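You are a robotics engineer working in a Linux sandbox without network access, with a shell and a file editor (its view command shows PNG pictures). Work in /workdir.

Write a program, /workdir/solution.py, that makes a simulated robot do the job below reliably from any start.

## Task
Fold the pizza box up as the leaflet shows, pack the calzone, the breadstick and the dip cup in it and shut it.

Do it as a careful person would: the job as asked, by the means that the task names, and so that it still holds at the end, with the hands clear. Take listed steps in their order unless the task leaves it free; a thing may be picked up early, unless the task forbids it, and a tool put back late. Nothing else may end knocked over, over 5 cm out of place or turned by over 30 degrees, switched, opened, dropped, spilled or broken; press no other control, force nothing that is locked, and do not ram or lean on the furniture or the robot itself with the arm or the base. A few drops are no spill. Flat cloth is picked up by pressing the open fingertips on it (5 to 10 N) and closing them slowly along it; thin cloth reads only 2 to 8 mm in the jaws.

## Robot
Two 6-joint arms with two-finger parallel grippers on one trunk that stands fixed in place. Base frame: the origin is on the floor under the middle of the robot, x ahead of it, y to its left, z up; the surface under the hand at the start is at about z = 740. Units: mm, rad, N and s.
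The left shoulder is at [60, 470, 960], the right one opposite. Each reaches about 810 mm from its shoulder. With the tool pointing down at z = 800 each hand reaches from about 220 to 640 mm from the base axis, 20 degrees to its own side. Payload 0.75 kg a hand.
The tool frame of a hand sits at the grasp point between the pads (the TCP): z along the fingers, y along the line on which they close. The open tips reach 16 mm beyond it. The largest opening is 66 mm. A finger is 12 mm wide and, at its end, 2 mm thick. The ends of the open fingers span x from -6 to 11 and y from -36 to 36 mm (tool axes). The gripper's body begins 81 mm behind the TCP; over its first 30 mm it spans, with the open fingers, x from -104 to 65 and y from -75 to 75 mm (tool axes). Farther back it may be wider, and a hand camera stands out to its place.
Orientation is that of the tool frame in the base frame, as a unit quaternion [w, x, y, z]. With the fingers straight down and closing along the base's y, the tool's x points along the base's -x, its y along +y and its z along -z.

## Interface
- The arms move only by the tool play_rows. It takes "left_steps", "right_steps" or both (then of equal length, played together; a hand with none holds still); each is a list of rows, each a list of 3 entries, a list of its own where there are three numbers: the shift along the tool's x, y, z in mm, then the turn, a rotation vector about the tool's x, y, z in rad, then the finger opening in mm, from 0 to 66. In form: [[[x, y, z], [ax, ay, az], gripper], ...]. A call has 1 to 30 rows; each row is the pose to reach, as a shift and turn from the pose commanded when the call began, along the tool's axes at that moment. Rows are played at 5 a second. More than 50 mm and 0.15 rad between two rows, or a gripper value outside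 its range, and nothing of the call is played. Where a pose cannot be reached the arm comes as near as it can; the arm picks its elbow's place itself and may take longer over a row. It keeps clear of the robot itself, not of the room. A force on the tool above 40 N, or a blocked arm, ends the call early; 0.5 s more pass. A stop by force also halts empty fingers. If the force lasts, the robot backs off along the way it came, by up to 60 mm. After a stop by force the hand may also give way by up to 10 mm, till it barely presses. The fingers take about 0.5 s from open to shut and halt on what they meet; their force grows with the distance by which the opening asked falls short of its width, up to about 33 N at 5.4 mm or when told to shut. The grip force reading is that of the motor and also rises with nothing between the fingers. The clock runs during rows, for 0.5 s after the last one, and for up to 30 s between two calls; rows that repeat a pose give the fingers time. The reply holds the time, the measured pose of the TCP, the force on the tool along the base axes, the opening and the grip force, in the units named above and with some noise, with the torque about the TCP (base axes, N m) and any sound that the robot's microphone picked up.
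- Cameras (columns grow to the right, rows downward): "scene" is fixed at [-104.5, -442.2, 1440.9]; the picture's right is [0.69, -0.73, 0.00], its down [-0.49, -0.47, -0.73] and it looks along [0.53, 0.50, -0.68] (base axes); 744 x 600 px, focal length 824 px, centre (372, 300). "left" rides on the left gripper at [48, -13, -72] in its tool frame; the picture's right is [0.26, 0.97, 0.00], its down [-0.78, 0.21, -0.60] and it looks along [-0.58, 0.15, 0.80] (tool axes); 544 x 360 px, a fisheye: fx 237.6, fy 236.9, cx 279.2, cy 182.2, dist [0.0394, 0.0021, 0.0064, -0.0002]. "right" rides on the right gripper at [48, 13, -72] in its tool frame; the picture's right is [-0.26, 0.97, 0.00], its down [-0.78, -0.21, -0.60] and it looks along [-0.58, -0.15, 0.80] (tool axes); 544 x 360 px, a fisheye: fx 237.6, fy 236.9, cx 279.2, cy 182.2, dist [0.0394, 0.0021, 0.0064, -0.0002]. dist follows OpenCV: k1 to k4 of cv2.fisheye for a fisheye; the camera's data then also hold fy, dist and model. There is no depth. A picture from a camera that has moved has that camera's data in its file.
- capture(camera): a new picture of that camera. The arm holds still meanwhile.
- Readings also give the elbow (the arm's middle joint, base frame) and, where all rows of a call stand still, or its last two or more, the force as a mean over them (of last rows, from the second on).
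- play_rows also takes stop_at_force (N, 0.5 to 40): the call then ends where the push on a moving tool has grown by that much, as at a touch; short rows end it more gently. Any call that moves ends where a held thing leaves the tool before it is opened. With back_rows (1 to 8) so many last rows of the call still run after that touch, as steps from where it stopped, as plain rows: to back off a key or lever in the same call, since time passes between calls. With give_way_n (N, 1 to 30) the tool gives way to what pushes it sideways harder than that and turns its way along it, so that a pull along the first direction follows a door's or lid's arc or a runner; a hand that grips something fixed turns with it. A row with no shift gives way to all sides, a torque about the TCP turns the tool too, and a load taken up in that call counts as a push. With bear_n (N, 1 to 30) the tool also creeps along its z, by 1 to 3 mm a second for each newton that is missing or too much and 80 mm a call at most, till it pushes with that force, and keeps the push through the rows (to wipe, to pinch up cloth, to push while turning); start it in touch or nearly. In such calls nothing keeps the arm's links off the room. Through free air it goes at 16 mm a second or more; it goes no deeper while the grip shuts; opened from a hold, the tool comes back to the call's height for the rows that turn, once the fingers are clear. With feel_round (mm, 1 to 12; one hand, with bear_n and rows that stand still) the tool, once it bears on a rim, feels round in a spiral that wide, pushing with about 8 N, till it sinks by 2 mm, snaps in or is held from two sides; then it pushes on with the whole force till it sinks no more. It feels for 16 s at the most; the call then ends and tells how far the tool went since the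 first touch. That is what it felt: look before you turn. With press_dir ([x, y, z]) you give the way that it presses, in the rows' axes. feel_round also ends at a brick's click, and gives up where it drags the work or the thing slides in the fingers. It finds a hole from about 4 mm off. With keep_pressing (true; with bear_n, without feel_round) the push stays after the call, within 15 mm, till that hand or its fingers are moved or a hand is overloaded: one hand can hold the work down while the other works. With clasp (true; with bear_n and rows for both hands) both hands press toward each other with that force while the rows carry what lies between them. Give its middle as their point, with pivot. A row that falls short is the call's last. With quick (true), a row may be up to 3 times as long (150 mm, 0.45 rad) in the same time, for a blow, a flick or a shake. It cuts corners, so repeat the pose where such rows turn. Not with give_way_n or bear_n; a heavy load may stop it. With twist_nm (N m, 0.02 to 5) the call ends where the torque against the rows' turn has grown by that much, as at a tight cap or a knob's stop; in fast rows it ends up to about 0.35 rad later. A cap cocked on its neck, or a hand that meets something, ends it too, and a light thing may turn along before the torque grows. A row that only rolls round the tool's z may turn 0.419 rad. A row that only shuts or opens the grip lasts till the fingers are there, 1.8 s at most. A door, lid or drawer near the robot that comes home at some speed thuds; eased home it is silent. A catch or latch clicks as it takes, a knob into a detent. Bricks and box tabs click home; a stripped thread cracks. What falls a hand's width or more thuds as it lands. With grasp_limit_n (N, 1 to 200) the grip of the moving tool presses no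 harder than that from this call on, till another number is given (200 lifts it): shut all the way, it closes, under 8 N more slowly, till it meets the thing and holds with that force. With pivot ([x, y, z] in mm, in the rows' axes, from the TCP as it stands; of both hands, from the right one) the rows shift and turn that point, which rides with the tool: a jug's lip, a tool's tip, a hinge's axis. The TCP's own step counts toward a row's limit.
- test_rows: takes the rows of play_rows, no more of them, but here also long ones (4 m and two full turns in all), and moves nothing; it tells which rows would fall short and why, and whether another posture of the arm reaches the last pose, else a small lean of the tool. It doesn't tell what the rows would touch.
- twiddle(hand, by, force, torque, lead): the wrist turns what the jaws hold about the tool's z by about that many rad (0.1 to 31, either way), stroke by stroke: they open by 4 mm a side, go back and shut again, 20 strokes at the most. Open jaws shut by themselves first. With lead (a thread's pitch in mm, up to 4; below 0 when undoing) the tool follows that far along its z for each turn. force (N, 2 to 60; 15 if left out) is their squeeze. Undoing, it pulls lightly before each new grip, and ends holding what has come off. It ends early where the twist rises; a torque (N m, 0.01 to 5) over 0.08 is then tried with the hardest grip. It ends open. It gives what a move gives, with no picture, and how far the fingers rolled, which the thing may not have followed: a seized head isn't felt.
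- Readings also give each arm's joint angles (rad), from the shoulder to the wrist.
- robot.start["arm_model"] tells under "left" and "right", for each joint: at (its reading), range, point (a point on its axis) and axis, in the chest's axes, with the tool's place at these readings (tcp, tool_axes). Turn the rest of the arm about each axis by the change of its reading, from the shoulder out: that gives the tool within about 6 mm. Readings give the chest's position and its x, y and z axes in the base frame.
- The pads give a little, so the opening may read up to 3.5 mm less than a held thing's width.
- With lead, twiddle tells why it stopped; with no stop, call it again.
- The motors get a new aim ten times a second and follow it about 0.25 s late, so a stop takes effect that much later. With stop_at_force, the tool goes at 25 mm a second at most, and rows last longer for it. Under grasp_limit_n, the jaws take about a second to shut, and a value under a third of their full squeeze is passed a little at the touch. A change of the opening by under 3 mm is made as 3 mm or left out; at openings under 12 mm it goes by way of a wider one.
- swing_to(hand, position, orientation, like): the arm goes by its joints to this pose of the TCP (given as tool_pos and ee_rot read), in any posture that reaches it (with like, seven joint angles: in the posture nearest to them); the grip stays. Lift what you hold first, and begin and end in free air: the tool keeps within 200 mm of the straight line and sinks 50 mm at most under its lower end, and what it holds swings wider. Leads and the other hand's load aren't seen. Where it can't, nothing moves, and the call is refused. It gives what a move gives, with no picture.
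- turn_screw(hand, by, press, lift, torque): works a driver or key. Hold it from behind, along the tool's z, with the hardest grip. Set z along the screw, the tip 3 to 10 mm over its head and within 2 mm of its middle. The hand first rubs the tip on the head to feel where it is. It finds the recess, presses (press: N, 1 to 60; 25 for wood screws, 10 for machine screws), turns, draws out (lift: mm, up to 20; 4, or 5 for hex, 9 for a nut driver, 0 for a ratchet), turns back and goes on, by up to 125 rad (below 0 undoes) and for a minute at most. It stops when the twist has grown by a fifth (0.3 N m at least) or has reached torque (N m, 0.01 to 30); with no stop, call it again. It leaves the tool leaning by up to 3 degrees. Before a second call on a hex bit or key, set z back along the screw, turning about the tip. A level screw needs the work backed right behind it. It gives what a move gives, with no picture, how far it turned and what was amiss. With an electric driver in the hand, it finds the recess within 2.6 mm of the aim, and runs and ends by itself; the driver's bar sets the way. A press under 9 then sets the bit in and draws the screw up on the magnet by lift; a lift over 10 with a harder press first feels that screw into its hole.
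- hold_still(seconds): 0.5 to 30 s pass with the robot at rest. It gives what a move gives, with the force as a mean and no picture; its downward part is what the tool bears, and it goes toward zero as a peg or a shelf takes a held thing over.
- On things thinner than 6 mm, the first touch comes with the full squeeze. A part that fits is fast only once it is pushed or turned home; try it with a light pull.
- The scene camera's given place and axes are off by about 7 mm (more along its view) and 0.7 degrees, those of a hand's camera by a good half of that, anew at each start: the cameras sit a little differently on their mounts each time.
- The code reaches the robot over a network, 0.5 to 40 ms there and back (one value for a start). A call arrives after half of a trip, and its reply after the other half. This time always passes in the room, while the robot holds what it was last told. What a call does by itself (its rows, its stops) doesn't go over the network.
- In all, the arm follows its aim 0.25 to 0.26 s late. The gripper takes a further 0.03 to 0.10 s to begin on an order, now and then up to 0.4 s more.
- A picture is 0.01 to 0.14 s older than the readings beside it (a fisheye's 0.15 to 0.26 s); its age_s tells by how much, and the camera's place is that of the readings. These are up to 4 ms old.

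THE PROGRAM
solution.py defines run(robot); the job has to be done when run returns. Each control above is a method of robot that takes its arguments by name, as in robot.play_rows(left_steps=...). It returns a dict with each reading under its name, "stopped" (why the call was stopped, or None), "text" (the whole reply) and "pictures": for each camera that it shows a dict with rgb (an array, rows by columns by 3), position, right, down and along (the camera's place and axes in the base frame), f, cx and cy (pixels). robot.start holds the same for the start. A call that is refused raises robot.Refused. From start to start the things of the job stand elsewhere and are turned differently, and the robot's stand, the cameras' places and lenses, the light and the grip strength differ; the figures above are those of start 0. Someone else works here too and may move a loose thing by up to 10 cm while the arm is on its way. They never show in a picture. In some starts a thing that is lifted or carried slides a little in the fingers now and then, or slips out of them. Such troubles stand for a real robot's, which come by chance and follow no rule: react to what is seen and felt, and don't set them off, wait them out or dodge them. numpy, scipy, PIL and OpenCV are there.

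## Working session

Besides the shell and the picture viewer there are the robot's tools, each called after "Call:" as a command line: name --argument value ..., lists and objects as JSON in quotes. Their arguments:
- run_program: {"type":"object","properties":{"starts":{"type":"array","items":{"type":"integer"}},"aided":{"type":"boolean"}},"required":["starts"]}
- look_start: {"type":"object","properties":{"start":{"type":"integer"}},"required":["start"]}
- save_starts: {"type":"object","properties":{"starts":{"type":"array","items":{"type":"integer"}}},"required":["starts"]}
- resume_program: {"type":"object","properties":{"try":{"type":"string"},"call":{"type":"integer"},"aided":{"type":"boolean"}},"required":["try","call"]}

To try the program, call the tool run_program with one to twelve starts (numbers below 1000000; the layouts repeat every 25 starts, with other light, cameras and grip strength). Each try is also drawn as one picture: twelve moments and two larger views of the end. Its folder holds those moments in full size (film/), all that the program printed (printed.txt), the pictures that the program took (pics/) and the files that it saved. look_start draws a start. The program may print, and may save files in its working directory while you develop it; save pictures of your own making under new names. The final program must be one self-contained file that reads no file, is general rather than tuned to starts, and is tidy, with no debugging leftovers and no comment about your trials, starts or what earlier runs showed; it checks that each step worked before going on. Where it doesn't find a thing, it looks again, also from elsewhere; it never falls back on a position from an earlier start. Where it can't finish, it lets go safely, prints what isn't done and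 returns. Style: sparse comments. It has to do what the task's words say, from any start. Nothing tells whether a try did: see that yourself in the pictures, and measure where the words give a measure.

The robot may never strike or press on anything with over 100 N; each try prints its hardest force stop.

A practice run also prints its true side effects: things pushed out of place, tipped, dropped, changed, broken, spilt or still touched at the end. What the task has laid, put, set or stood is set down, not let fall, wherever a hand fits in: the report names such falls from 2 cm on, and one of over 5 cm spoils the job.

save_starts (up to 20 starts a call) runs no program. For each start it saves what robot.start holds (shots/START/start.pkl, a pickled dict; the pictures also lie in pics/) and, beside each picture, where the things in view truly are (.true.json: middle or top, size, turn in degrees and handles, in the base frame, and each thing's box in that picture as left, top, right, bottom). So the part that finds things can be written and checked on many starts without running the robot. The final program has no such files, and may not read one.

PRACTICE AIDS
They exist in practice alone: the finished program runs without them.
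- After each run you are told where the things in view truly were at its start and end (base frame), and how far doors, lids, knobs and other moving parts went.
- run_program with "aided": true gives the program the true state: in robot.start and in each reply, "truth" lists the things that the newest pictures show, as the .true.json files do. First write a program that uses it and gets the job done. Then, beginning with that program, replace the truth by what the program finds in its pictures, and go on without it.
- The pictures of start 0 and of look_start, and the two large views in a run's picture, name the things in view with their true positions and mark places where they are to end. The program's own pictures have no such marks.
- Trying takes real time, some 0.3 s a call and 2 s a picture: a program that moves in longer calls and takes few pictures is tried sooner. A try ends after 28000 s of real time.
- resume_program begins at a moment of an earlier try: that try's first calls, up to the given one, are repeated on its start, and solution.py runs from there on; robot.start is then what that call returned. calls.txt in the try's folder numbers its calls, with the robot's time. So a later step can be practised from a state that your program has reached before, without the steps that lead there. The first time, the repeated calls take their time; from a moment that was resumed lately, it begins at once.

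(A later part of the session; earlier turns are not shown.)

```bash
cd /workdir && cat src/kin2.py src/box2.py
```

```text
from collections import namedtuple

import numpy as np
import cv2
from scipy.optimize import least_squares
from scipy.spatial.distance import cdist
from scipy.spatial.transform import Rotation

X, Y, Z = np.eye(3)
rad, deg = np.radians, np.degrees


def unit(v):
    v = np.asarray(v, float)
    return v / np.linalg.norm(v)


def turn(vector):
    return cv2.Rodrigues(np.asarray(vector, float))[0]


def turn_of(R):
    return Rotation.from_matrix(R).as_rotvec()


def cross(a, b):
    return np.array([a[1] * b[2] - a[2] * b[1], a[2] * b[0] - a[0] * b[2], a[0] * b[1] - a[1] * b[0]])


def pose(p=(0, 0, 0), R=None):
    T = np.eye(4)
    T[:3, 3] = p
    if R is not None:
        T[:3, :3] = R
    return T


def inv(T):
    return pose(-T[:3, :3].T @ T[:3, 3], T[:3, :3].T)


def apply(T, points):
    return np.asarray(points, float) @ T[:3, :3].T + T[:3, 3]


def about(point, axis, angle):
    R = turn(np.asarray(axis, float) * angle)
    return pose(np.asarray(point, float) - R @ point, R)


def axes(z, y):
    z = unit(z)
    y = unit(y - z * np.dot(y, z))
    return np.column_stack([cross(y, z), y, z])


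def blend(A, B, s):
    R = A[:3, :3] @ turn(s * turn_of(A[:3, :3].T @ B[:3, :3]))
    return pose(A[:3, 3] + s * (B[:3, 3] - A[:3, 3]), R)


def gap(A, B):
    return np.linalg.norm(A[:3, 3] - B[:3, 3]), np.linalg.norm(turn_of(A[:3, :3].T @ B[:3, :3]))


class Chain:
    """Kinematics of one arm, from the robot's arm model."""

    def __init__(self, model, chest):
        used = [i for i, a in enumerate(model["axis"]) if np.linalg.norm(a) > 0.5]
        self.used = used
        self.limits = np.array(model["range"])[used]
        point = np.array(model["point"])[used] + chest
        axis = np.array(model["axis"])[used]
        self.shoulder = point[1]
        self.upper = np.linalg.norm(point[2] - point[1])
        self.fore = np.linalg.norm(point[4] - point[2])
        self.hand = np.linalg.norm(np.array(model["tcp"]) + chest - point[4])
        self.bend = np.arccos((point[2] - point[1])[2] / self.upper) - model["at"][1]
        self.sign = np.sign(axis[0][2])

    def links(self, q):
        """Elbow, wrist, tool pose and the joints' axes."""
        R0 = turn(Z * self.sign * q[0])
        elbow = self.shoulder + R0 @ turn(Y * (q[1] + self.bend)) @ Z * self.upper
        R2 = R0 @ turn(Y * (q[1] + q[2]))
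        wrist = elbow + R2[:, 2] * self.fore
        R3 = R2 @ turn(Z * self.sign * q[3])
        R = R3 @ turn(Y * q[4]) @ turn(Z * self.sign * q[5])
        axis = [Z * self.sign, R0[:, 1], R0[:, 1], R2[:, 2] * self.sign, R3[:, 1], R[:, 2] * self.sign]
        return elbow, wrist, pose(wrist + R[:, 2] * self.hand, R), np.array(axis)

    def tool(self, q):
        return self.links(q)[2]

    def jacobian(self, q):
        elbow, wrist, T, axis = self.links(q)
        point = np.array([self.shoulder, self.shoulder, elbow, wrist, wrist, wrist])
        return np.vstack([np.cross(axis, T[:3, 3] - point).T, axis.T])

    def solve(self, T):
        """The elbow-up joint angles that reach T, or None."""
        d = T[:3, 3] - T[:3, 2] * self.hand - self.shoulder
        reach = np.linalg.norm(d)
        if not 150 < reach < self.upper + self.fore - 1:
            return None
        heading = np.arctan2(d[1], d[0])
        lean = np.arccos(d[2] / reach)
        a = np.arccos((self.upper ** 2 + reach ** 2 - self.fore ** 2) / (2 * self.upper * reach))
        b = np.arccos((self.fore ** 2 + reach ** 2 - self.upper ** 2) / (2 * self.fore * reach))
        W = (turn(Z * heading) @ turn(Y * (lean + b))).T @ T[:3, :3]
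        return np.array([self.sign * heading, lean - a - self.bend, a + b + self.bend,
                         self.sign * np.arctan2(W[1, 2], W[0, 2]),
                         np.arccos(np.clip(W[2, 2], -1, 1)),
                         self.sign * np.arctan2(W[2, 1], -W[2, 0])])
TABLE = 740.0
CARD = 3.0


def mirrored(half):
    return half + [(-x, y) for x, y in half[::-1]]


def blank():
    """Each panel's parent, outward direction, crease distance and outline on the flat blank."""
    panels = {
        "base": (None, (0, 0), 0, mirrored([(86.5, -91.5), (86.5, 91.5)])),
        "front": ("base", (0, -1), 91.5, mirrored([(86.5, -142.6), (86.5, -91.5)])),
        "top": ("front", (0, -1), 142.6, mirrored([(83.8, -149.4), (83.8, -142.6)])),
        "inner": ("top", (0, -1), 149.4, mirrored([(80.8, -198.7), (83.8, -149.4)])),
        "back": ("base", (0, 1), 91.5, mirrored([(86.5, 91.5), (86.5, 142.8)])),
        "lid": ("back", (0, 1), 142.8, mirrored([(82, 142.8), (82, 316.2)])),
        "flap": ("lid", (0, 1), 316.2, mirrored([(77.4, 316.2), (65.5, 358.4)])),
    }
    for s, n in ((-1, "near "), (1, "far ")):
        for name, parent, out, crease, outline in (
            ("side", "base", (s, 0), 86.5, [(86.5, -88.2), (137.6, -88.2), (137.6, 88.2), (86.5, 88.2)]),
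            ("front ear", n + "side", (0, -1), 88.2,
             [(88.5, -148), (125.7, -148), (135.7, -128.2), (135.7, -88.2), (88.5, -88.2)]),
            ("back ear", n + "side", (0, 1), 88.2,
             [(88.5, 88.2), (135.7, 88.2), (135.7, 126.8), (125.7, 146.6), (88.5, 146.6)]),
            ("wing", "lid", (s, 0), 82,
             [(82, 147), (94.6, 152.6), (105.9, 163.4), (115.7, 178.2), (125.1, 196.6), (125.1, 292.3), (82, 309.4)]),
        ):
            panels[n + name] = (parent, out, crease, [(s * x, y) for x, y in outline[::s]])
    return {name: Panel(*p) for name, p in panels.items()}


class Panel:
    def __init__(self, parent, out, crease, outline):
        self.parent = parent
        self.out = np.array([*out, 0.0])
        self.along = np.cross(self.out, Z)
        self.hinge = self.out * crease + Z * CARD / 2
        self.outline = np.array(outline, float)
        self.span = (self.outline @ self.out[:2]).max() - crease
        self.length = np.ptp(self.outline @ self.along[:2])
        edge = np.roll(self.outline, -1, 0) - self.outline
        self.normals = edge[:, ::-1] * [1, -1] / np.linalg.norm(edge, axis=1)[:, None]
        self.reach = np.sum(self.normals * self.outline, 1)
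        rim = [np.linspace(a, a + e, int(np.linalg.norm(e) / 9) + 1, endpoint=False) for a, e in zip(self.outline, edge)]
        grid = np.mgrid[-140:140:20, -200:360:20].reshape(2, -1).T
        self.rim = np.insert(np.vstack(rim), 2, CARD / 2, 1)
        self.cloud = np.insert(np.vstack([*rim, grid[self.covers(grid, -5)]]), 2, CARD / 2, 1)

    def point(self, across, radius, height=0.0):
        """A point of the flat blank: along the crease (as x or y), out from it and above the underside."""
        return np.abs(self.along) * across + self.hinge + self.out * radius + Z * (height - CARD / 2)

    def covers(self, points, margin=0.0):
        return np.all(points[..., :2] @ self.normals.T - self.reach < margin, -1)


PANELS = blank()
CREASES = list(PANELS)[1:]
RIM = np.vstack([panel.rim for panel in PANELS.values()])
RIM_STEP = np.vstack([np.roll(panel.rim, -1, 0) - panel.rim for panel in PANELS.values()])
RIM_PANEL = np.concatenate([[i] * len(panel.rim) for i, panel in enumerate(PANELS.values())])


class Box:
    def __init__(self, place, angles=None):
        self.place = place
        self.angles = {name: 0.0 for name in PANELS} | (angles or {})
        self.frames, self.cloud = {}, None

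    def bent(self, angles):
        return Box(self.place, self.angles | angles)

    def varied(self, x):
        """Shifted (mm) and turned (degrees) in its own axes, and with each crease bent further."""
        return Box(self.place @ pose(x[:3], turn(rad(x[3:6]))), {name: self.angles[name] + a for name, a in zip(CREASES, x[6:])})

    def on_table(self):
        return Box(pose([*self.place[:2, 3], TABLE], turn(Z * rad(self.yaw))), self.angles)

    @property
    def yaw(self):
        return deg(np.arctan2(self.place[1, 0], self.place[0, 0]))

    def rim_frames(self):
        return np.array([self.frame(name) for name in PANELS])[RIM_PANEL]

    def frame(self, name):
        """From the flat blank to the room, for one panel."""
        panel = PANELS[name]
        if panel.parent is None:
            return self.place
        if name not in self.frames:
            self.frames[name] = self.frame(panel.parent) @ about(panel.hinge, panel.along, rad(self.angles[name]))
        return self.frames[name]

    def raised(self):
        """Points on the panels that stand off the table, and the panel of each."""
        if self.cloud is None:
            points = np.vstack([apply(self.frame(name), panel.cloud) for name, panel in PANELS.items()])
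            names = np.concatenate([[name] * len(panel.cloud) for name, panel in PANELS.items()])
            high = points[:, 2] > TABLE + 8
            self.cloud = points[high], names[high]
        return self.cloud


def finger_points(width):
    """Points on the edges of both fingers, in the tool frame."""
    s = np.arange(0, 60, 1.5)
    return np.vstack([np.column_stack([x, side * (width / 2 + y), 16 - s])
                      for x in (-3.5 - 0.28 * s, 8.5 + 0.17 * s) for y in (0.1 * s, 2 + 0.38 * s) for side in (-1, 1)])


def against(box, name, across, radius, R, width=0, torque=0.0, drop=0.0):
    """The step in which the fingers touch a panel's outer face, with their tips near the given spot."""
    panel, F = PANELS[name], box.frame(name)
    back = -F[:3, 2]
    if back[2] < 0:
        back = unit(back * [1, 1, 0])
    spot = apply(F, panel.point(across, radius))
    spot[2] = max(spot[2] - drop, TABLE + 5)
    T = pose(spot - R @ tip_corner(R, F[:3, 2], width), R)
    points = finger_points(width)
    flat, way = apply(inv(F) @ T, points), F[:3, :3].T @ back
    shift = flat[:, 2] / -way[2]
    flat += shift[:, None] * way
    shift -= 1000 * ~panel.covers(flat, 0.5)
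    weight = np.exp((shift - shift.max()) / 0.5)
    weight /= weight.sum()
    T[:3, 3] += back * (shift.max() if shift.max() > -500 else 0)
    lever = max((weight @ flat - panel.hinge) @ panel.out, 20)
    push = F[:3, 2] * [1, 1, np.interp(F[2, 2], [-0.75, -0.3, 0, 0.1], [2.4, 1, 1, 0.55])]
    return Step(T, width, push / (push @ F[:3, 2]) * torque / lever, weight @ points, box)


def beside(step, name, margin):
    """The step drawn back from a panel's outer face, so far that the fingers can rise past it."""
    F = step.box.frame(name)
    back = unit(-F[:3, 2] * [1, 1, 0])
    panel, fingers = apply(F, PANELS[name].cloud), apply(step.T, finger_points(step.width))
    near = (cdist(panel @ cross(back, Z)[:, None], fingers @ cross(back, Z)[:, None]) < 12) & (panel[:, 2:] > fingers[:, 2] - 4)
    overlap = (panel @ back)[:, None] - fingers @ back
    return step.moved(back * (overlap[near].max(initial=0) + margin))
```

```bash
cd /workdir && cat src/arm.py src/dev2.py
```

```text
STIFFNESS = np.array([75, 300, 310, 58, 115, 12]) * 1000
TIP = np.array([2.5, 0, 16])
PLATFORM = (175, 833)
BODY = np.array([(0, -52, -97, 27), (0, 52, -97, 27), (0, -18, -103, 32), (0, 18, -103, 32), (-79, 0, -105, 29),
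                 (-45, 0, -115, 26), (48, 0, -82, 22), (0, 0, -135, 38), (0, 0, -168, 36), (0, 0, -200, 38)], float)
NOTHING = np.zeros((1, 3)), np.zeros(1)
KNUCKLES = np.array([14, 26, 40, 56, 74])


class Stuck(Exception):
    """The work cannot go on from here."""


class Again(Stuck):
    """This attempt went wrong; look, and make another."""


class Step:
    """A tool pose with its opening, the force to exert at a point of the tool, and the box's shape by then."""

    def __init__(self, T, width, push=(0, 0, 0), point=TIP, box=None):
        self.T, self.width, self.box = T, width, box
        self.push, self.point = np.array(push, float), np.array(point, float)

    def toward(self, other, s):
        point = self.point + s * (other.point - self.point)
        T = blend(self.T @ pose(self.point), other.T @ pose(other.point), s) @ pose(-point)
        return Step(T, self.width + s * (other.width - self.width), self.push + s * (other.push - self.push), point)

    def moved(self, shift=(0, 0, 0), width=None, push=(0, 0, 0)):
        return Step(pose(shift) @ self.T, self.width if width is None else width, push, self.point, self.box)


def finger(p, R, width, side=0, push=(0, 0, 0), order=None):
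    """The step that puts one fingertip (or the middle between them) at p."""
    point = TIP + Y * side * width / 2
    return Step(pose(p - R @ point, R), width if order is None else order, push, point)


def tip_corner(R, direction, width):
    """The point of the fingertips that is foremost in a direction."""
    return TIP + np.clip(8 * direction @ R, -1, 1) * [6, width / 2 + 2, 0]


def corner(p, R, width, push=(0, 0, 0)):
    """The step that puts the lowest corner of the fingertips at p."""
    point = tip_corner(R, -Z, width)
    return Step(pose(p - R @ point, R), width, push, point)


def leaning(heading, tilt, roll=0):
    """Tool axes with the wrist leaning toward a heading; the jaws are level at roll 0 and 180."""
    d = np.array([np.cos(rad(heading)), np.sin(rad(heading)), 0])
    return axes(-Z * np.cos(rad(tilt)) - d * np.sin(rad(tilt)), cross(d, Z)) @ turn(Z * rad(roll))


class Arm:
    def __init__(self, start, name):
        self.name = name
        self.chain = Chain(start["arm_model"][name], np.array(start["chest position"]))
        self.offset, self.mount = np.zeros(6), np.zeros(6)
        self.low = np.maximum(self.chain.limits[:, 0], [-9, -9, 0.3, -9, 0.2, -9])
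        self.high = np.minimum(self.chain.limits[:, 1], [9, 9, 2.6, 9, 2.1, 9])
        self.read(start)
        self.eye = apply(inv(self.raw), start["pictures"][name]["position"])
        self.sync()

    def read(self, reply):
        w, x, y, z = reply[self.name + "_ee_rot"]
        self.joints = list(reply[self.name + "_joint angles"])
        self.q = np.array(self.joints)[self.chain.used]
        self.raw = pose(reply[self.name + "_tool_pos"], Rotation.from_quat([x, y, z, w]).as_matrix())
        self.force = np.array(reply[self.name + "_wrist_force"])
        self.width = reply[self.name + "_width"]
        self.squeeze = reply[self.name + "_gripper_force"]

    @property
    def at(self):
        return self.chain.tool(self.q + self.offset) @ inv(self.chain.tool(self.q)) @ self.raw

    def correct(self, offset, mount):
        self.aim, self.strain = self.aim + offset - self.offset, self.strain + offset - self.offset
        self.offset, self.mount = offset, mount
        self.step = Step(self.chain.tool(self.aim), self.step.width)

    def sync(self):
        self.step = Step(self.at, self.width)
        self.aim = self.strain = self.q + self.offset
        self.side = np.zeros(6)
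        self.command, self.anchored = self.raw, False

    def room(self, q):
        """How far the joints are from their limits."""
        return min((q - self.offset - self.low).min(), (self.high - q + self.offset).min())

    def balls(self, q, width):
        """Spheres that cover the fingers, the hand and the arm."""
        elbow, wrist, T, _ = self.chain.links(q)
        s = np.r_[KNUCKLES, KNUCKLES]
        side = np.repeat([-1, 1], len(KNUCKLES))
        fingers = np.column_stack([2.5 - 0.055 * s, side * (width / 2 + 0.2 * s), 16 - s, 4.5 + 0.19 * s])
        hand = np.vstack([fingers, BODY])
        links = [a + (b - a) * k for a, b in ((wrist, elbow), (elbow, self.chain.shoulder)) for k in np.arange(1, 7) / 6]
        return np.vstack([apply(T, hand[:, :3]), links]), np.r_[hand[:, 3], np.full(len(links), 42)]

    def lead(self, step):
        """The pose to command so that the soft arm ends in the step, with its force."""
        q = self.chain.solve(step.T)
        if q is None or np.abs(q - self.aim).max() > 0.9:
            raise Stuck(f"the {self.name} arm cannot reach {step.T[:3, 3].round()}")
        elbow, wrist, T, axis = self.chain.links(q)
        pivot = np.array([self.chain.shoulder] * 2 + [elbow] + [wrist] * 3)
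        bend = np.cross(apply(T, step.point) - pivot, step.push)
        bend = np.sum(axis * bend, 1) / STIFFNESS
        load = np.sum(axis * np.cross(wrist + 90 * T[:3, 2] - pivot, -Z), 1) / 1000
        strain = q + 0.05 * bend
        self.side = np.clip(self.side + (strain - self.strain) / 0.001, -1, 1)
        self.aim, self.step, self.strain = q, step, strain
        sag = load * [0, 0.041, 0.027, 0.11, 0.04, 0]
        rub = np.array([0.0016, 0.004 + 0.021 * abs(load[1]), 0.007, 0.0036, 0.0037, 0.0035])
        rub *= np.where(self.side * bend < 0, np.maximum(0, 1 - np.abs(bend) / rub), 1)
        return self.chain.tool(q - self.offset - sag + bend + rub * self.side)

    def line(self, goals, pace=25, angle=0.1):
        a, steps = self.step, []
        for b in goals:
            d, t = gap(a.T, b.T)
            n = int(max(d / pace, t / angle, np.linalg.norm(b.push - a.push) / 6)) + 1
            steps += [a.toward(b, (i + 1) / n) for i in range(n)]
            a = b
        return steps


class Rig:
    """Moves both arms, clear of each other and of the room."""

    def __init__(self, robot):
        self.robot = robot
        self.left, self.right = Arm(robot.start, "left"), Arm(robot.start, "right")
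        self.box = None
        self.behind = 560
        self.loose = np.empty((0, 4))
        self.clicks = 0

    def other(self, arm):
        return self.right if arm is self.left else self.left

    def take(self, reply):
        self.left.read(reply)
        self.right.read(reply)
        self.clicks += str(reply.get("heard", "")).count("click")

    def anchor(self, arm):
        """Make the commanded pose known again; rows are counted from it."""
        command = arm.lead(arm.step)
        x, y, z, w = Rotation.from_matrix(command[:3, :3]).as_quat()
        try:
            reply = self.robot.swing_to(hand=arm.name, position=command[:3, 3].tolist(), orientation=[w, x, y, z], like=arm.joints)
        except self.robot.Refused:
            return
        self.take(reply)
        if reply["stopped"]:
            arm.sync()
        else:
            arm.command, arm.anchored = command, True

    def recover(self, moved):
        """A stop lets both arms go slack: anchor them, and bring an arm that stood still back to its work."""
        kept = {arm: arm.step for arm in (self.left, self.right) if arm not in moved}
        for arm in (self.left, self.right):
            arm.sync()
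        for arm in (self.left, self.right):
            self.anchor(arm)
        for arm, step in kept.items():
            if np.any(step.push):
                self.play({arm: arm.line([step.moved(), step], 5)}, again=False)

    def play(self, plans, again=True, **options):
        """Play steps on one or both arms; False if that was cut short."""
        rows, last = [], {arm: arm.command for arm in plans}
        for j in range(max(map(len, plans.values()))):
            steps = {arm: plan[min(j, len(plan) - 1)] for arm, plan in plans.items()}
            poses = {arm: arm.lead(step) for arm, step in steps.items()}
            n = int(max(np.max(np.array(gap(last[arm], poses[arm])) / (48, 0.145)) for arm in plans)) + 1
            rows += [{arm: (blend(last[arm], poses[arm], (i + 1) / n), steps[arm].width) for arm in plans} for i in range(n)]
            last = poses
        for i in range(0, len(rows), 30):
            part, call = rows[i:i + 30], {}
            for arm in plans:
                moves = [(inv(arm.command) @ row[arm][0], row[arm][1]) for row in part]
                call[arm.name + "_steps"] = [[D[:3, 3].tolist(), turn_of(D[:3, :3]).tolist(), float(np.clip(width, 0, 66))]
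                                             for D, width in moves]
                arm.command = part[-1][arm][0]
            reply = self.robot.play_rows(**call, **options)
            self.take(reply)
            if reply["stopped"] or any("out of reach" in key for key in reply):
                self.recover(plans if again else (self.left, self.right))
                return False
        return True

    def do(self, plans, **options):
        if not self.play(plans, **options):
            raise Again("a move was cut short")

    def go(self, arm, *goals, pace=25, angle=0.1, **options):
        self.do({arm: arm.line(goals, pace, angle)}, **options)

    def grip(self, arm, width, rows=2, **options):
        self.do({arm: [arm.step.moved(width=width, push=arm.step.push)] * rows}, **options)

    @staticmethod
    def apart(a, b):
        return (cdist(a[0], b[0]) - a[1][:, None] - b[1]).min() - 10

    def clearance(self, arm, q, width, box=None, touch=(), beside=None):
        """The least room to spare around the arm, in mm; the fingers may touch the named panels."""
        centre, radius = arm.balls(q, width)
        n = 2 * len(KNUCKLES)
        x, z = centre[:, 0], centre[:, 2]
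        out = np.column_stack([x - PLATFORM[0], z - PLATFORM[1]])
        platform = np.linalg.norm(np.maximum(out, 0), axis=1) + np.minimum(out.max(1), 0)
        leaflet = (self.behind + 0.75 * (z - TABLE) - x) * 0.8
        leaflet += np.maximum(0, -80 - centre[:, 1]) * 3
        room = [(platform - radius).min() - 4, (leaflet - radius).min(), (z - radius)[n:].min() - TABLE - 8]
        room.append((np.linalg.norm(centre - arm.chain.shoulder, axis=1) - radius)[:n + len(BODY)].min() - 130)
        if beside is None:
            beside = self.other(arm).balls(self.other(arm).aim, self.other(arm).step.width)
        room.append(self.apart((centre, radius), beside))
        if len(self.loose):
            room.append((cdist(centre, self.loose[:, :3]) - radius[:, None] - self.loose[:, 3]).min() - 4)
        box = box or self.box
        if box is not None and len(box.raised()[0]):
            points, names = box.raised()
            apart = cdist(centre[:n + len(BODY)], points) - radius[:n + len(BODY), None]
            apart[n:] -= 5
            apart[:n, np.isin(names, touch)] = np.inf
            room.append(apart.min())
        return min(room)

    def merit(self, arm, steps, touch=(), beside=None):
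        """How comfortably the arm can go through the steps; below zero it cannot."""
        merit, last = 1.0, None
        for step in steps:
            q = arm.chain.solve(step.T)
            if q is None or last is not None and np.abs(q - last).max() > 2:
                return -9
            merit, last = min(merit, (arm.room(q) - 0.03) / 0.15), q
            if merit < 0:
                return merit - 1
        for step in steps:
            merit = min(merit, self.clearance(arm, arm.chain.solve(step.T), step.width, step.box, touch, beside) / 15)
            if merit < -1:
                break
        return merit

    def choose(self, arm, ways, steps_of, touch=(), beside=None):
        """Of (cost, way) pairs, the way with the best merit for its cost; None if none is possible."""
        best, found = -np.inf, None
        for cost, way in sorted(ways, key=lambda pair: pair[0]):
            if 1 - cost <= best:
                break
            merit = self.merit(arm, steps_of(way), touch, beside)
            if merit >= 0 and merit - cost > best:
                best, found = merit - cost, way
        return found

    def route(self, arm, goal, width):
        """Joint postures that lead to the goal through free air."""
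        def between(a, b, fine=1.0):
            n = int(np.abs((b - a) / [0.045, 0.045, 0.045, 0.09, 0.09, 0.11]).max() * fine) + 1
            return [a + (b - a) * (i + 1) / n for i in range(n)]

        def free(a, b):
            return all(self.clearance(arm, q, width) >= least and arm.chain.tool(q)[2, 3] > floor for q in between(a, b, 0.8))

        start = arm.aim
        least = min(10, self.clearance(arm, start, width) - 2, self.clearance(arm, goal, width) - 2)
        floor = min(TABLE + 70, arm.chain.tool(start)[2, 3] - 4, arm.chain.tool(goal)[2, 3] - 4)
        if free(start, goal):
            return between(start, goal)
        random = np.random.default_rng(0)
        for spread in np.linspace(0.1, 1, 150):
            lift = spread * random.normal([-0.3, -0.5, 0.1, 0, 0, 0], [0.3, 0.25, 0.25, 0.3, 0.3, 0.3])
            share = random.uniform(0, 0.5)
            a, b = (np.clip(start + (goal - start) * s + lift, arm.low + 0.15, arm.high - 0.15) for s in (share, 1 - share))
            if free(start, a) and free(b, goal) and free(a, b):
                return between(start, a) + between(a, b) + between(b, goal)
        raise Stuck(f"the {self.name} arm finds no free way")

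    def park(self, arm):
        self.travel(arm, Step(pose([330, 440 * np.sign(arm.chain.shoulder[1]), 960], axes(-Z, Y)), 40))

    def travel(self, arm, goal):
        q = arm.chain.solve(goal.T)
        if q is None:
            raise Stuck(f"the {arm.name} arm cannot reach {goal.T[:3, 3].round()}")
        other = self.other(arm)
        if self.apart(arm.balls(q, goal.width), other.balls(other.aim, other.step.width)) < 0 and not np.any(other.step.push):
            self.park(other)
        for _ in range(3):
            if not arm.anchored:
                self.anchor(arm)
            path = self.route(arm, q, max(goal.width, arm.step.width))
            steps = [Step(arm.chain.tool(p), goal.width) for p in [arm.aim, *path, q]]
            if self.play({arm: steps}) and arm.anchored:
                arm.step = goal
                return
        raise Stuck(f"the {arm.name} arm is held up on its way")
import pickle, sys, time
np.set_printoptions(suppress=True, precision=1, linewidth=200)
TRUE_NAMES = {"front wall": "front", "wall top": "top", "inner wall": "inner", "back wall": "back", "lid flap": "flap"}
SHORT = {name: "".join(w[0] for w in name.split()) if " " in name else name[:2] for name in CREASES}


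class Dev:
    """Logging and comparison with the truth; not part of the final program."""

    def __init__(self, robot):
        self.T, self._old, self.views, self.calls, self.t0 = {}, {}, [], 0, time.time()
        self.file = open("log.txt", "w", buffering=1)
        super().__init__(robot)
        self.note(robot.start); self.changes()

    def say(self, *a):
        print(*a, file=self.file)

    def note(self, r):
        self.T.update({t["name"].replace("pizza box", "").strip(): t for t in r.get("truth", [])})

    def true_box(self):
        b = self.T.get("")
        if b is None: return self.box
        return Box(pose([b["centre"][0], b["centre"][1], 740], turn(Z * rad(b["yaw"]))),
                   {TRUE_NAMES.get(n, n).replace("left", "near").replace("right", "far").replace("lid wing", "wing"): t["now"] for n, t in self.T.items() if "now" in t})

    def changes(self):
        if "" not in self.T: return ""
        b = self.true_box()
        now = {"@": f"{b.place[0, 3]:.0f},{b.place[1, 3]:.0f},{b.yaw:.0f}" + (f" tilt{self.T['']['tilt']}" if self.T[""]["tilt"] else "")} | {SHORT[n]: f"{a + 0:.0f}".replace("-0", "0") for n, a in b.angles.items() if n != "base"}
        for n in ("calzone", "breadstick", "dip cup", "serving board"):
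            if n in self.T: now[n[:3]] = str([int(v) for v in self.T[n]["centre"]] + [int(self.T[n]["yaw"]), int(self.T[n]["tilt"])]).replace(" ", "")
        old, self._old = self._old, now
        return " ".join(f"{k}={v}" for k, v in now.items() if old.get(k, "0") != v)

    def where(self):
        f, names = sys._getframe(2), []
        while f and len(names) < 1:
            if f.f_code.co_name not in ("go", "do", "grip", "play", "rise", "take", "where", "snap", "view", "travel", "approach", "track", "<lambda>", "recover", "anchor"): names.append(f"{f.f_code.co_name}:{f.f_lineno}")
            f = f.f_back
        return "<".join(names)

    def take(self, r):
        super().take(r)
        self.note(r); self.calls += 1
        if r["stopped"]: self.say("  STOP", self.where(), str(r["stopped"])[:110], self.left.force.round(), self.right.force.round())
        odd = {key: v for key, v in r.items() if "reach" in key or "hear" in key}
        if odd: self.say("  ODD", str(odd)[:160])

    def play(self, plans, **k):
        ok = super().play(plans, **k)
        if sys._getframe(1).f_code.co_name != "travel":
            self.say(f"  {self.calls} {self.where()}", *[f"{h.name[0].upper()} e{(apply(h.at, h.step.point) - apply(h.step.T, h.step.point)).round().astype(int).tolist()} F{h.force.round().astype(int).tolist()} w{h.width:.1f}/{h.squeeze:.0f}".replace(", ", ",") for h in plans], self.changes())
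        return ok

    def go(self, arm, *goals, **k):
        if sys._getframe(1).f_code.co_name in globals().get("SPLIT", ()):
            for goal in goals: super().go(arm, goal, **k)
        else: super().go(arm, *goals, **k)

    def snap(self, arm):
        if self.calls > globals().get("MAXCALL", 9999): raise SystemExit
        r = self.robot.capture(camera=arm.name); self.note(r); self.calls += 1
        v = View(r["pictures"][arm.name], arm, self.other(arm))
        o = self.other(arm)
        v.log = dict(call=self.calls, where=self.where(), hand=arm.name, lens=v.lens | {"rgb": cv2.imencode(".png", v.lens["rgb"])[1]},
                     arms={h.name: dict(q=h.q, raw=h.raw, width=h.width, offset=h.offset, mount=h.mount) for h in (arm, o)},
                     box=(self.box.place, dict(self.box.angles)), true=(self.true_box().place, self.true_box().angles), T=dict(self.T), fixed=dict(self.fixed), tracks=[])
        with open("views.pkl", "ab") as f: pickle.dump(v.log, f)
        return v

    def compare(self, box, names=()):
        t = self.true_box()
        return f"d={(box.place[:2, 3] - t.place[:2, 3]).round().astype(int).tolist()} {box.yaw - t.yaw:.0f} ".replace(", ", ",") + " ".join(f"{SHORT[n]}={box.angles[n]:.0f}/{t.angles[n]:.0f}" for n in CREASES if n in names or abs(box.angles[n] - t.angles[n]) > 7)

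    def track(self, view, creases={}, shift=4, yaw=1.5):
        fit = super().track(view, creases, shift, yaw)
        with open("views.pkl", "ab") as f: pickle.dump(dict(track=(self.calls, creases, shift, yaw)), f)
        self.say(f"{self.calls} {self.where()} {view.arm.name[0]} {fit.hits}/{fit.shown} s{100 * fit.stray:.0f}", self.compare(fit.box, [n for n in creases if creases[n] > 10]))
        return fit

    def adjust(self, sights):
        m = super().adjust(sights)
        self.last_adjust = f"{len(sights)} misfit {m:.1f} " + self.compare(self.box)
        self.say(self.calls, "cal", sights[-1][0].arm.name[0], sights[-1][1].hits, self.last_adjust)
        return m

    def calibrate(self):
        super().calibrate()
        for h in (self.left, self.right): self.say(h.name, (h.offset * 100).round(1).tolist(), h.mount[:3].round(1).tolist(), deg(h.mount[3:]).round(1).tolist())
        self.say("edge", self.edge)
        pickle.dump(self.bare, open("bare.pkl", "wb"))
        print("cal", self.last_adjust, "edge", self.edge)

    def find_food(self, view):
        found = super().find_food(view)
        self.say(self.calls, "food", *[f"{n[:3]} d={(it.foot - [*self.T[n]['centre'][:2], self.T[n]['foot_top_z'][0]]).round(1).tolist()} h={(it.heading - self.T[n]['yaw'] + 90) % 180 - 90:.0f} {it.size.round().tolist()}" if n in self.T else n for n, it in found.items()])
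        return found

    def until(self, what, done, act, look, tries=4):
        def logged():
            if self.calls > globals().get("MAXCALL", 9999): raise SystemExit
            self.say("==", what, "call", self.calls, "t", int(time.time() - self.t0))
            self.save()
            try:
                act()
            except Stuck as e:
                self.say("!!", type(e).__name__, e); print("!!", self.calls, what, e)
                raise
        super().until(what, done, logged, look, tries)

    def drag(self, goal, *a):
        self.say("== drag to", goal[:2, 3].round(), "call", self.calls)
        try:
            super().drag(goal, *a)
        except Stuck as e:
            self.say("!!", type(e).__name__, e)
            raise

    KEEP = "bare edge things loose fixed card_yellow ideal behind clicks calls T".split()

    def save(self):
        state = {k: getattr(self, k) for k in self.KEEP} | {"box": (self.box.place, self.box.angles)}
        for h in (self.left, self.right):
            state[h.name] = {k: v for k, v in vars(h).items() if k not in ("chain", "step")} | {"step": vars(h.step) | {"box": None}}
        with open("states.pkl", "ab") as f: pickle.dump(state, f)

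    def restore(self, state):
        for k in self.KEEP: setattr(self, k, state[k])
        self.box = Box(*state["box"])
        for h in (self.left, self.right):
            vars(h).update({k: v for k, v in state[h.name].items() if k != "step"}); h.step = Step(**state[h.name]["step"])


class G(Dev, Job):
    pass


def run(robot, state=None, first=0, last=99):
    if "RESUME" in globals():
        import base64, zlib
        state, first = pickle.loads(zlib.decompress(base64.b64decode(RESUME[0]))), RESUME[1]
        robot.start.setdefault("pictures", {})
        for h in ("left", "right"): robot.start["pictures"].setdefault(h, {"position": np.zeros(3)})
    g = G(robot)
    import cProfile; prof = cProfile.Profile()
    if "PROFILE" in globals(): prof.enable()
    if state: g.restore(state); g.changes()
    try:
        for i, (step, what) in list(enumerate(STEPS))[first:globals().get("LAST", 99)]:
            g.say("######", i, what, "call", g.calls)
            if i: g.save()
            step(g)
        print("ALL DONE")
    except (Stuck, SystemExit) as e:
        print("STUCK in", what, e); g.say("STUCK", e)
    g._old = {}
    if "PROFILE" in globals(): prof.disable(); prof.dump_stats("prof.out")
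    print(g.calls, "calls", int(time.time() - g.t0), "s", g.changes())
```

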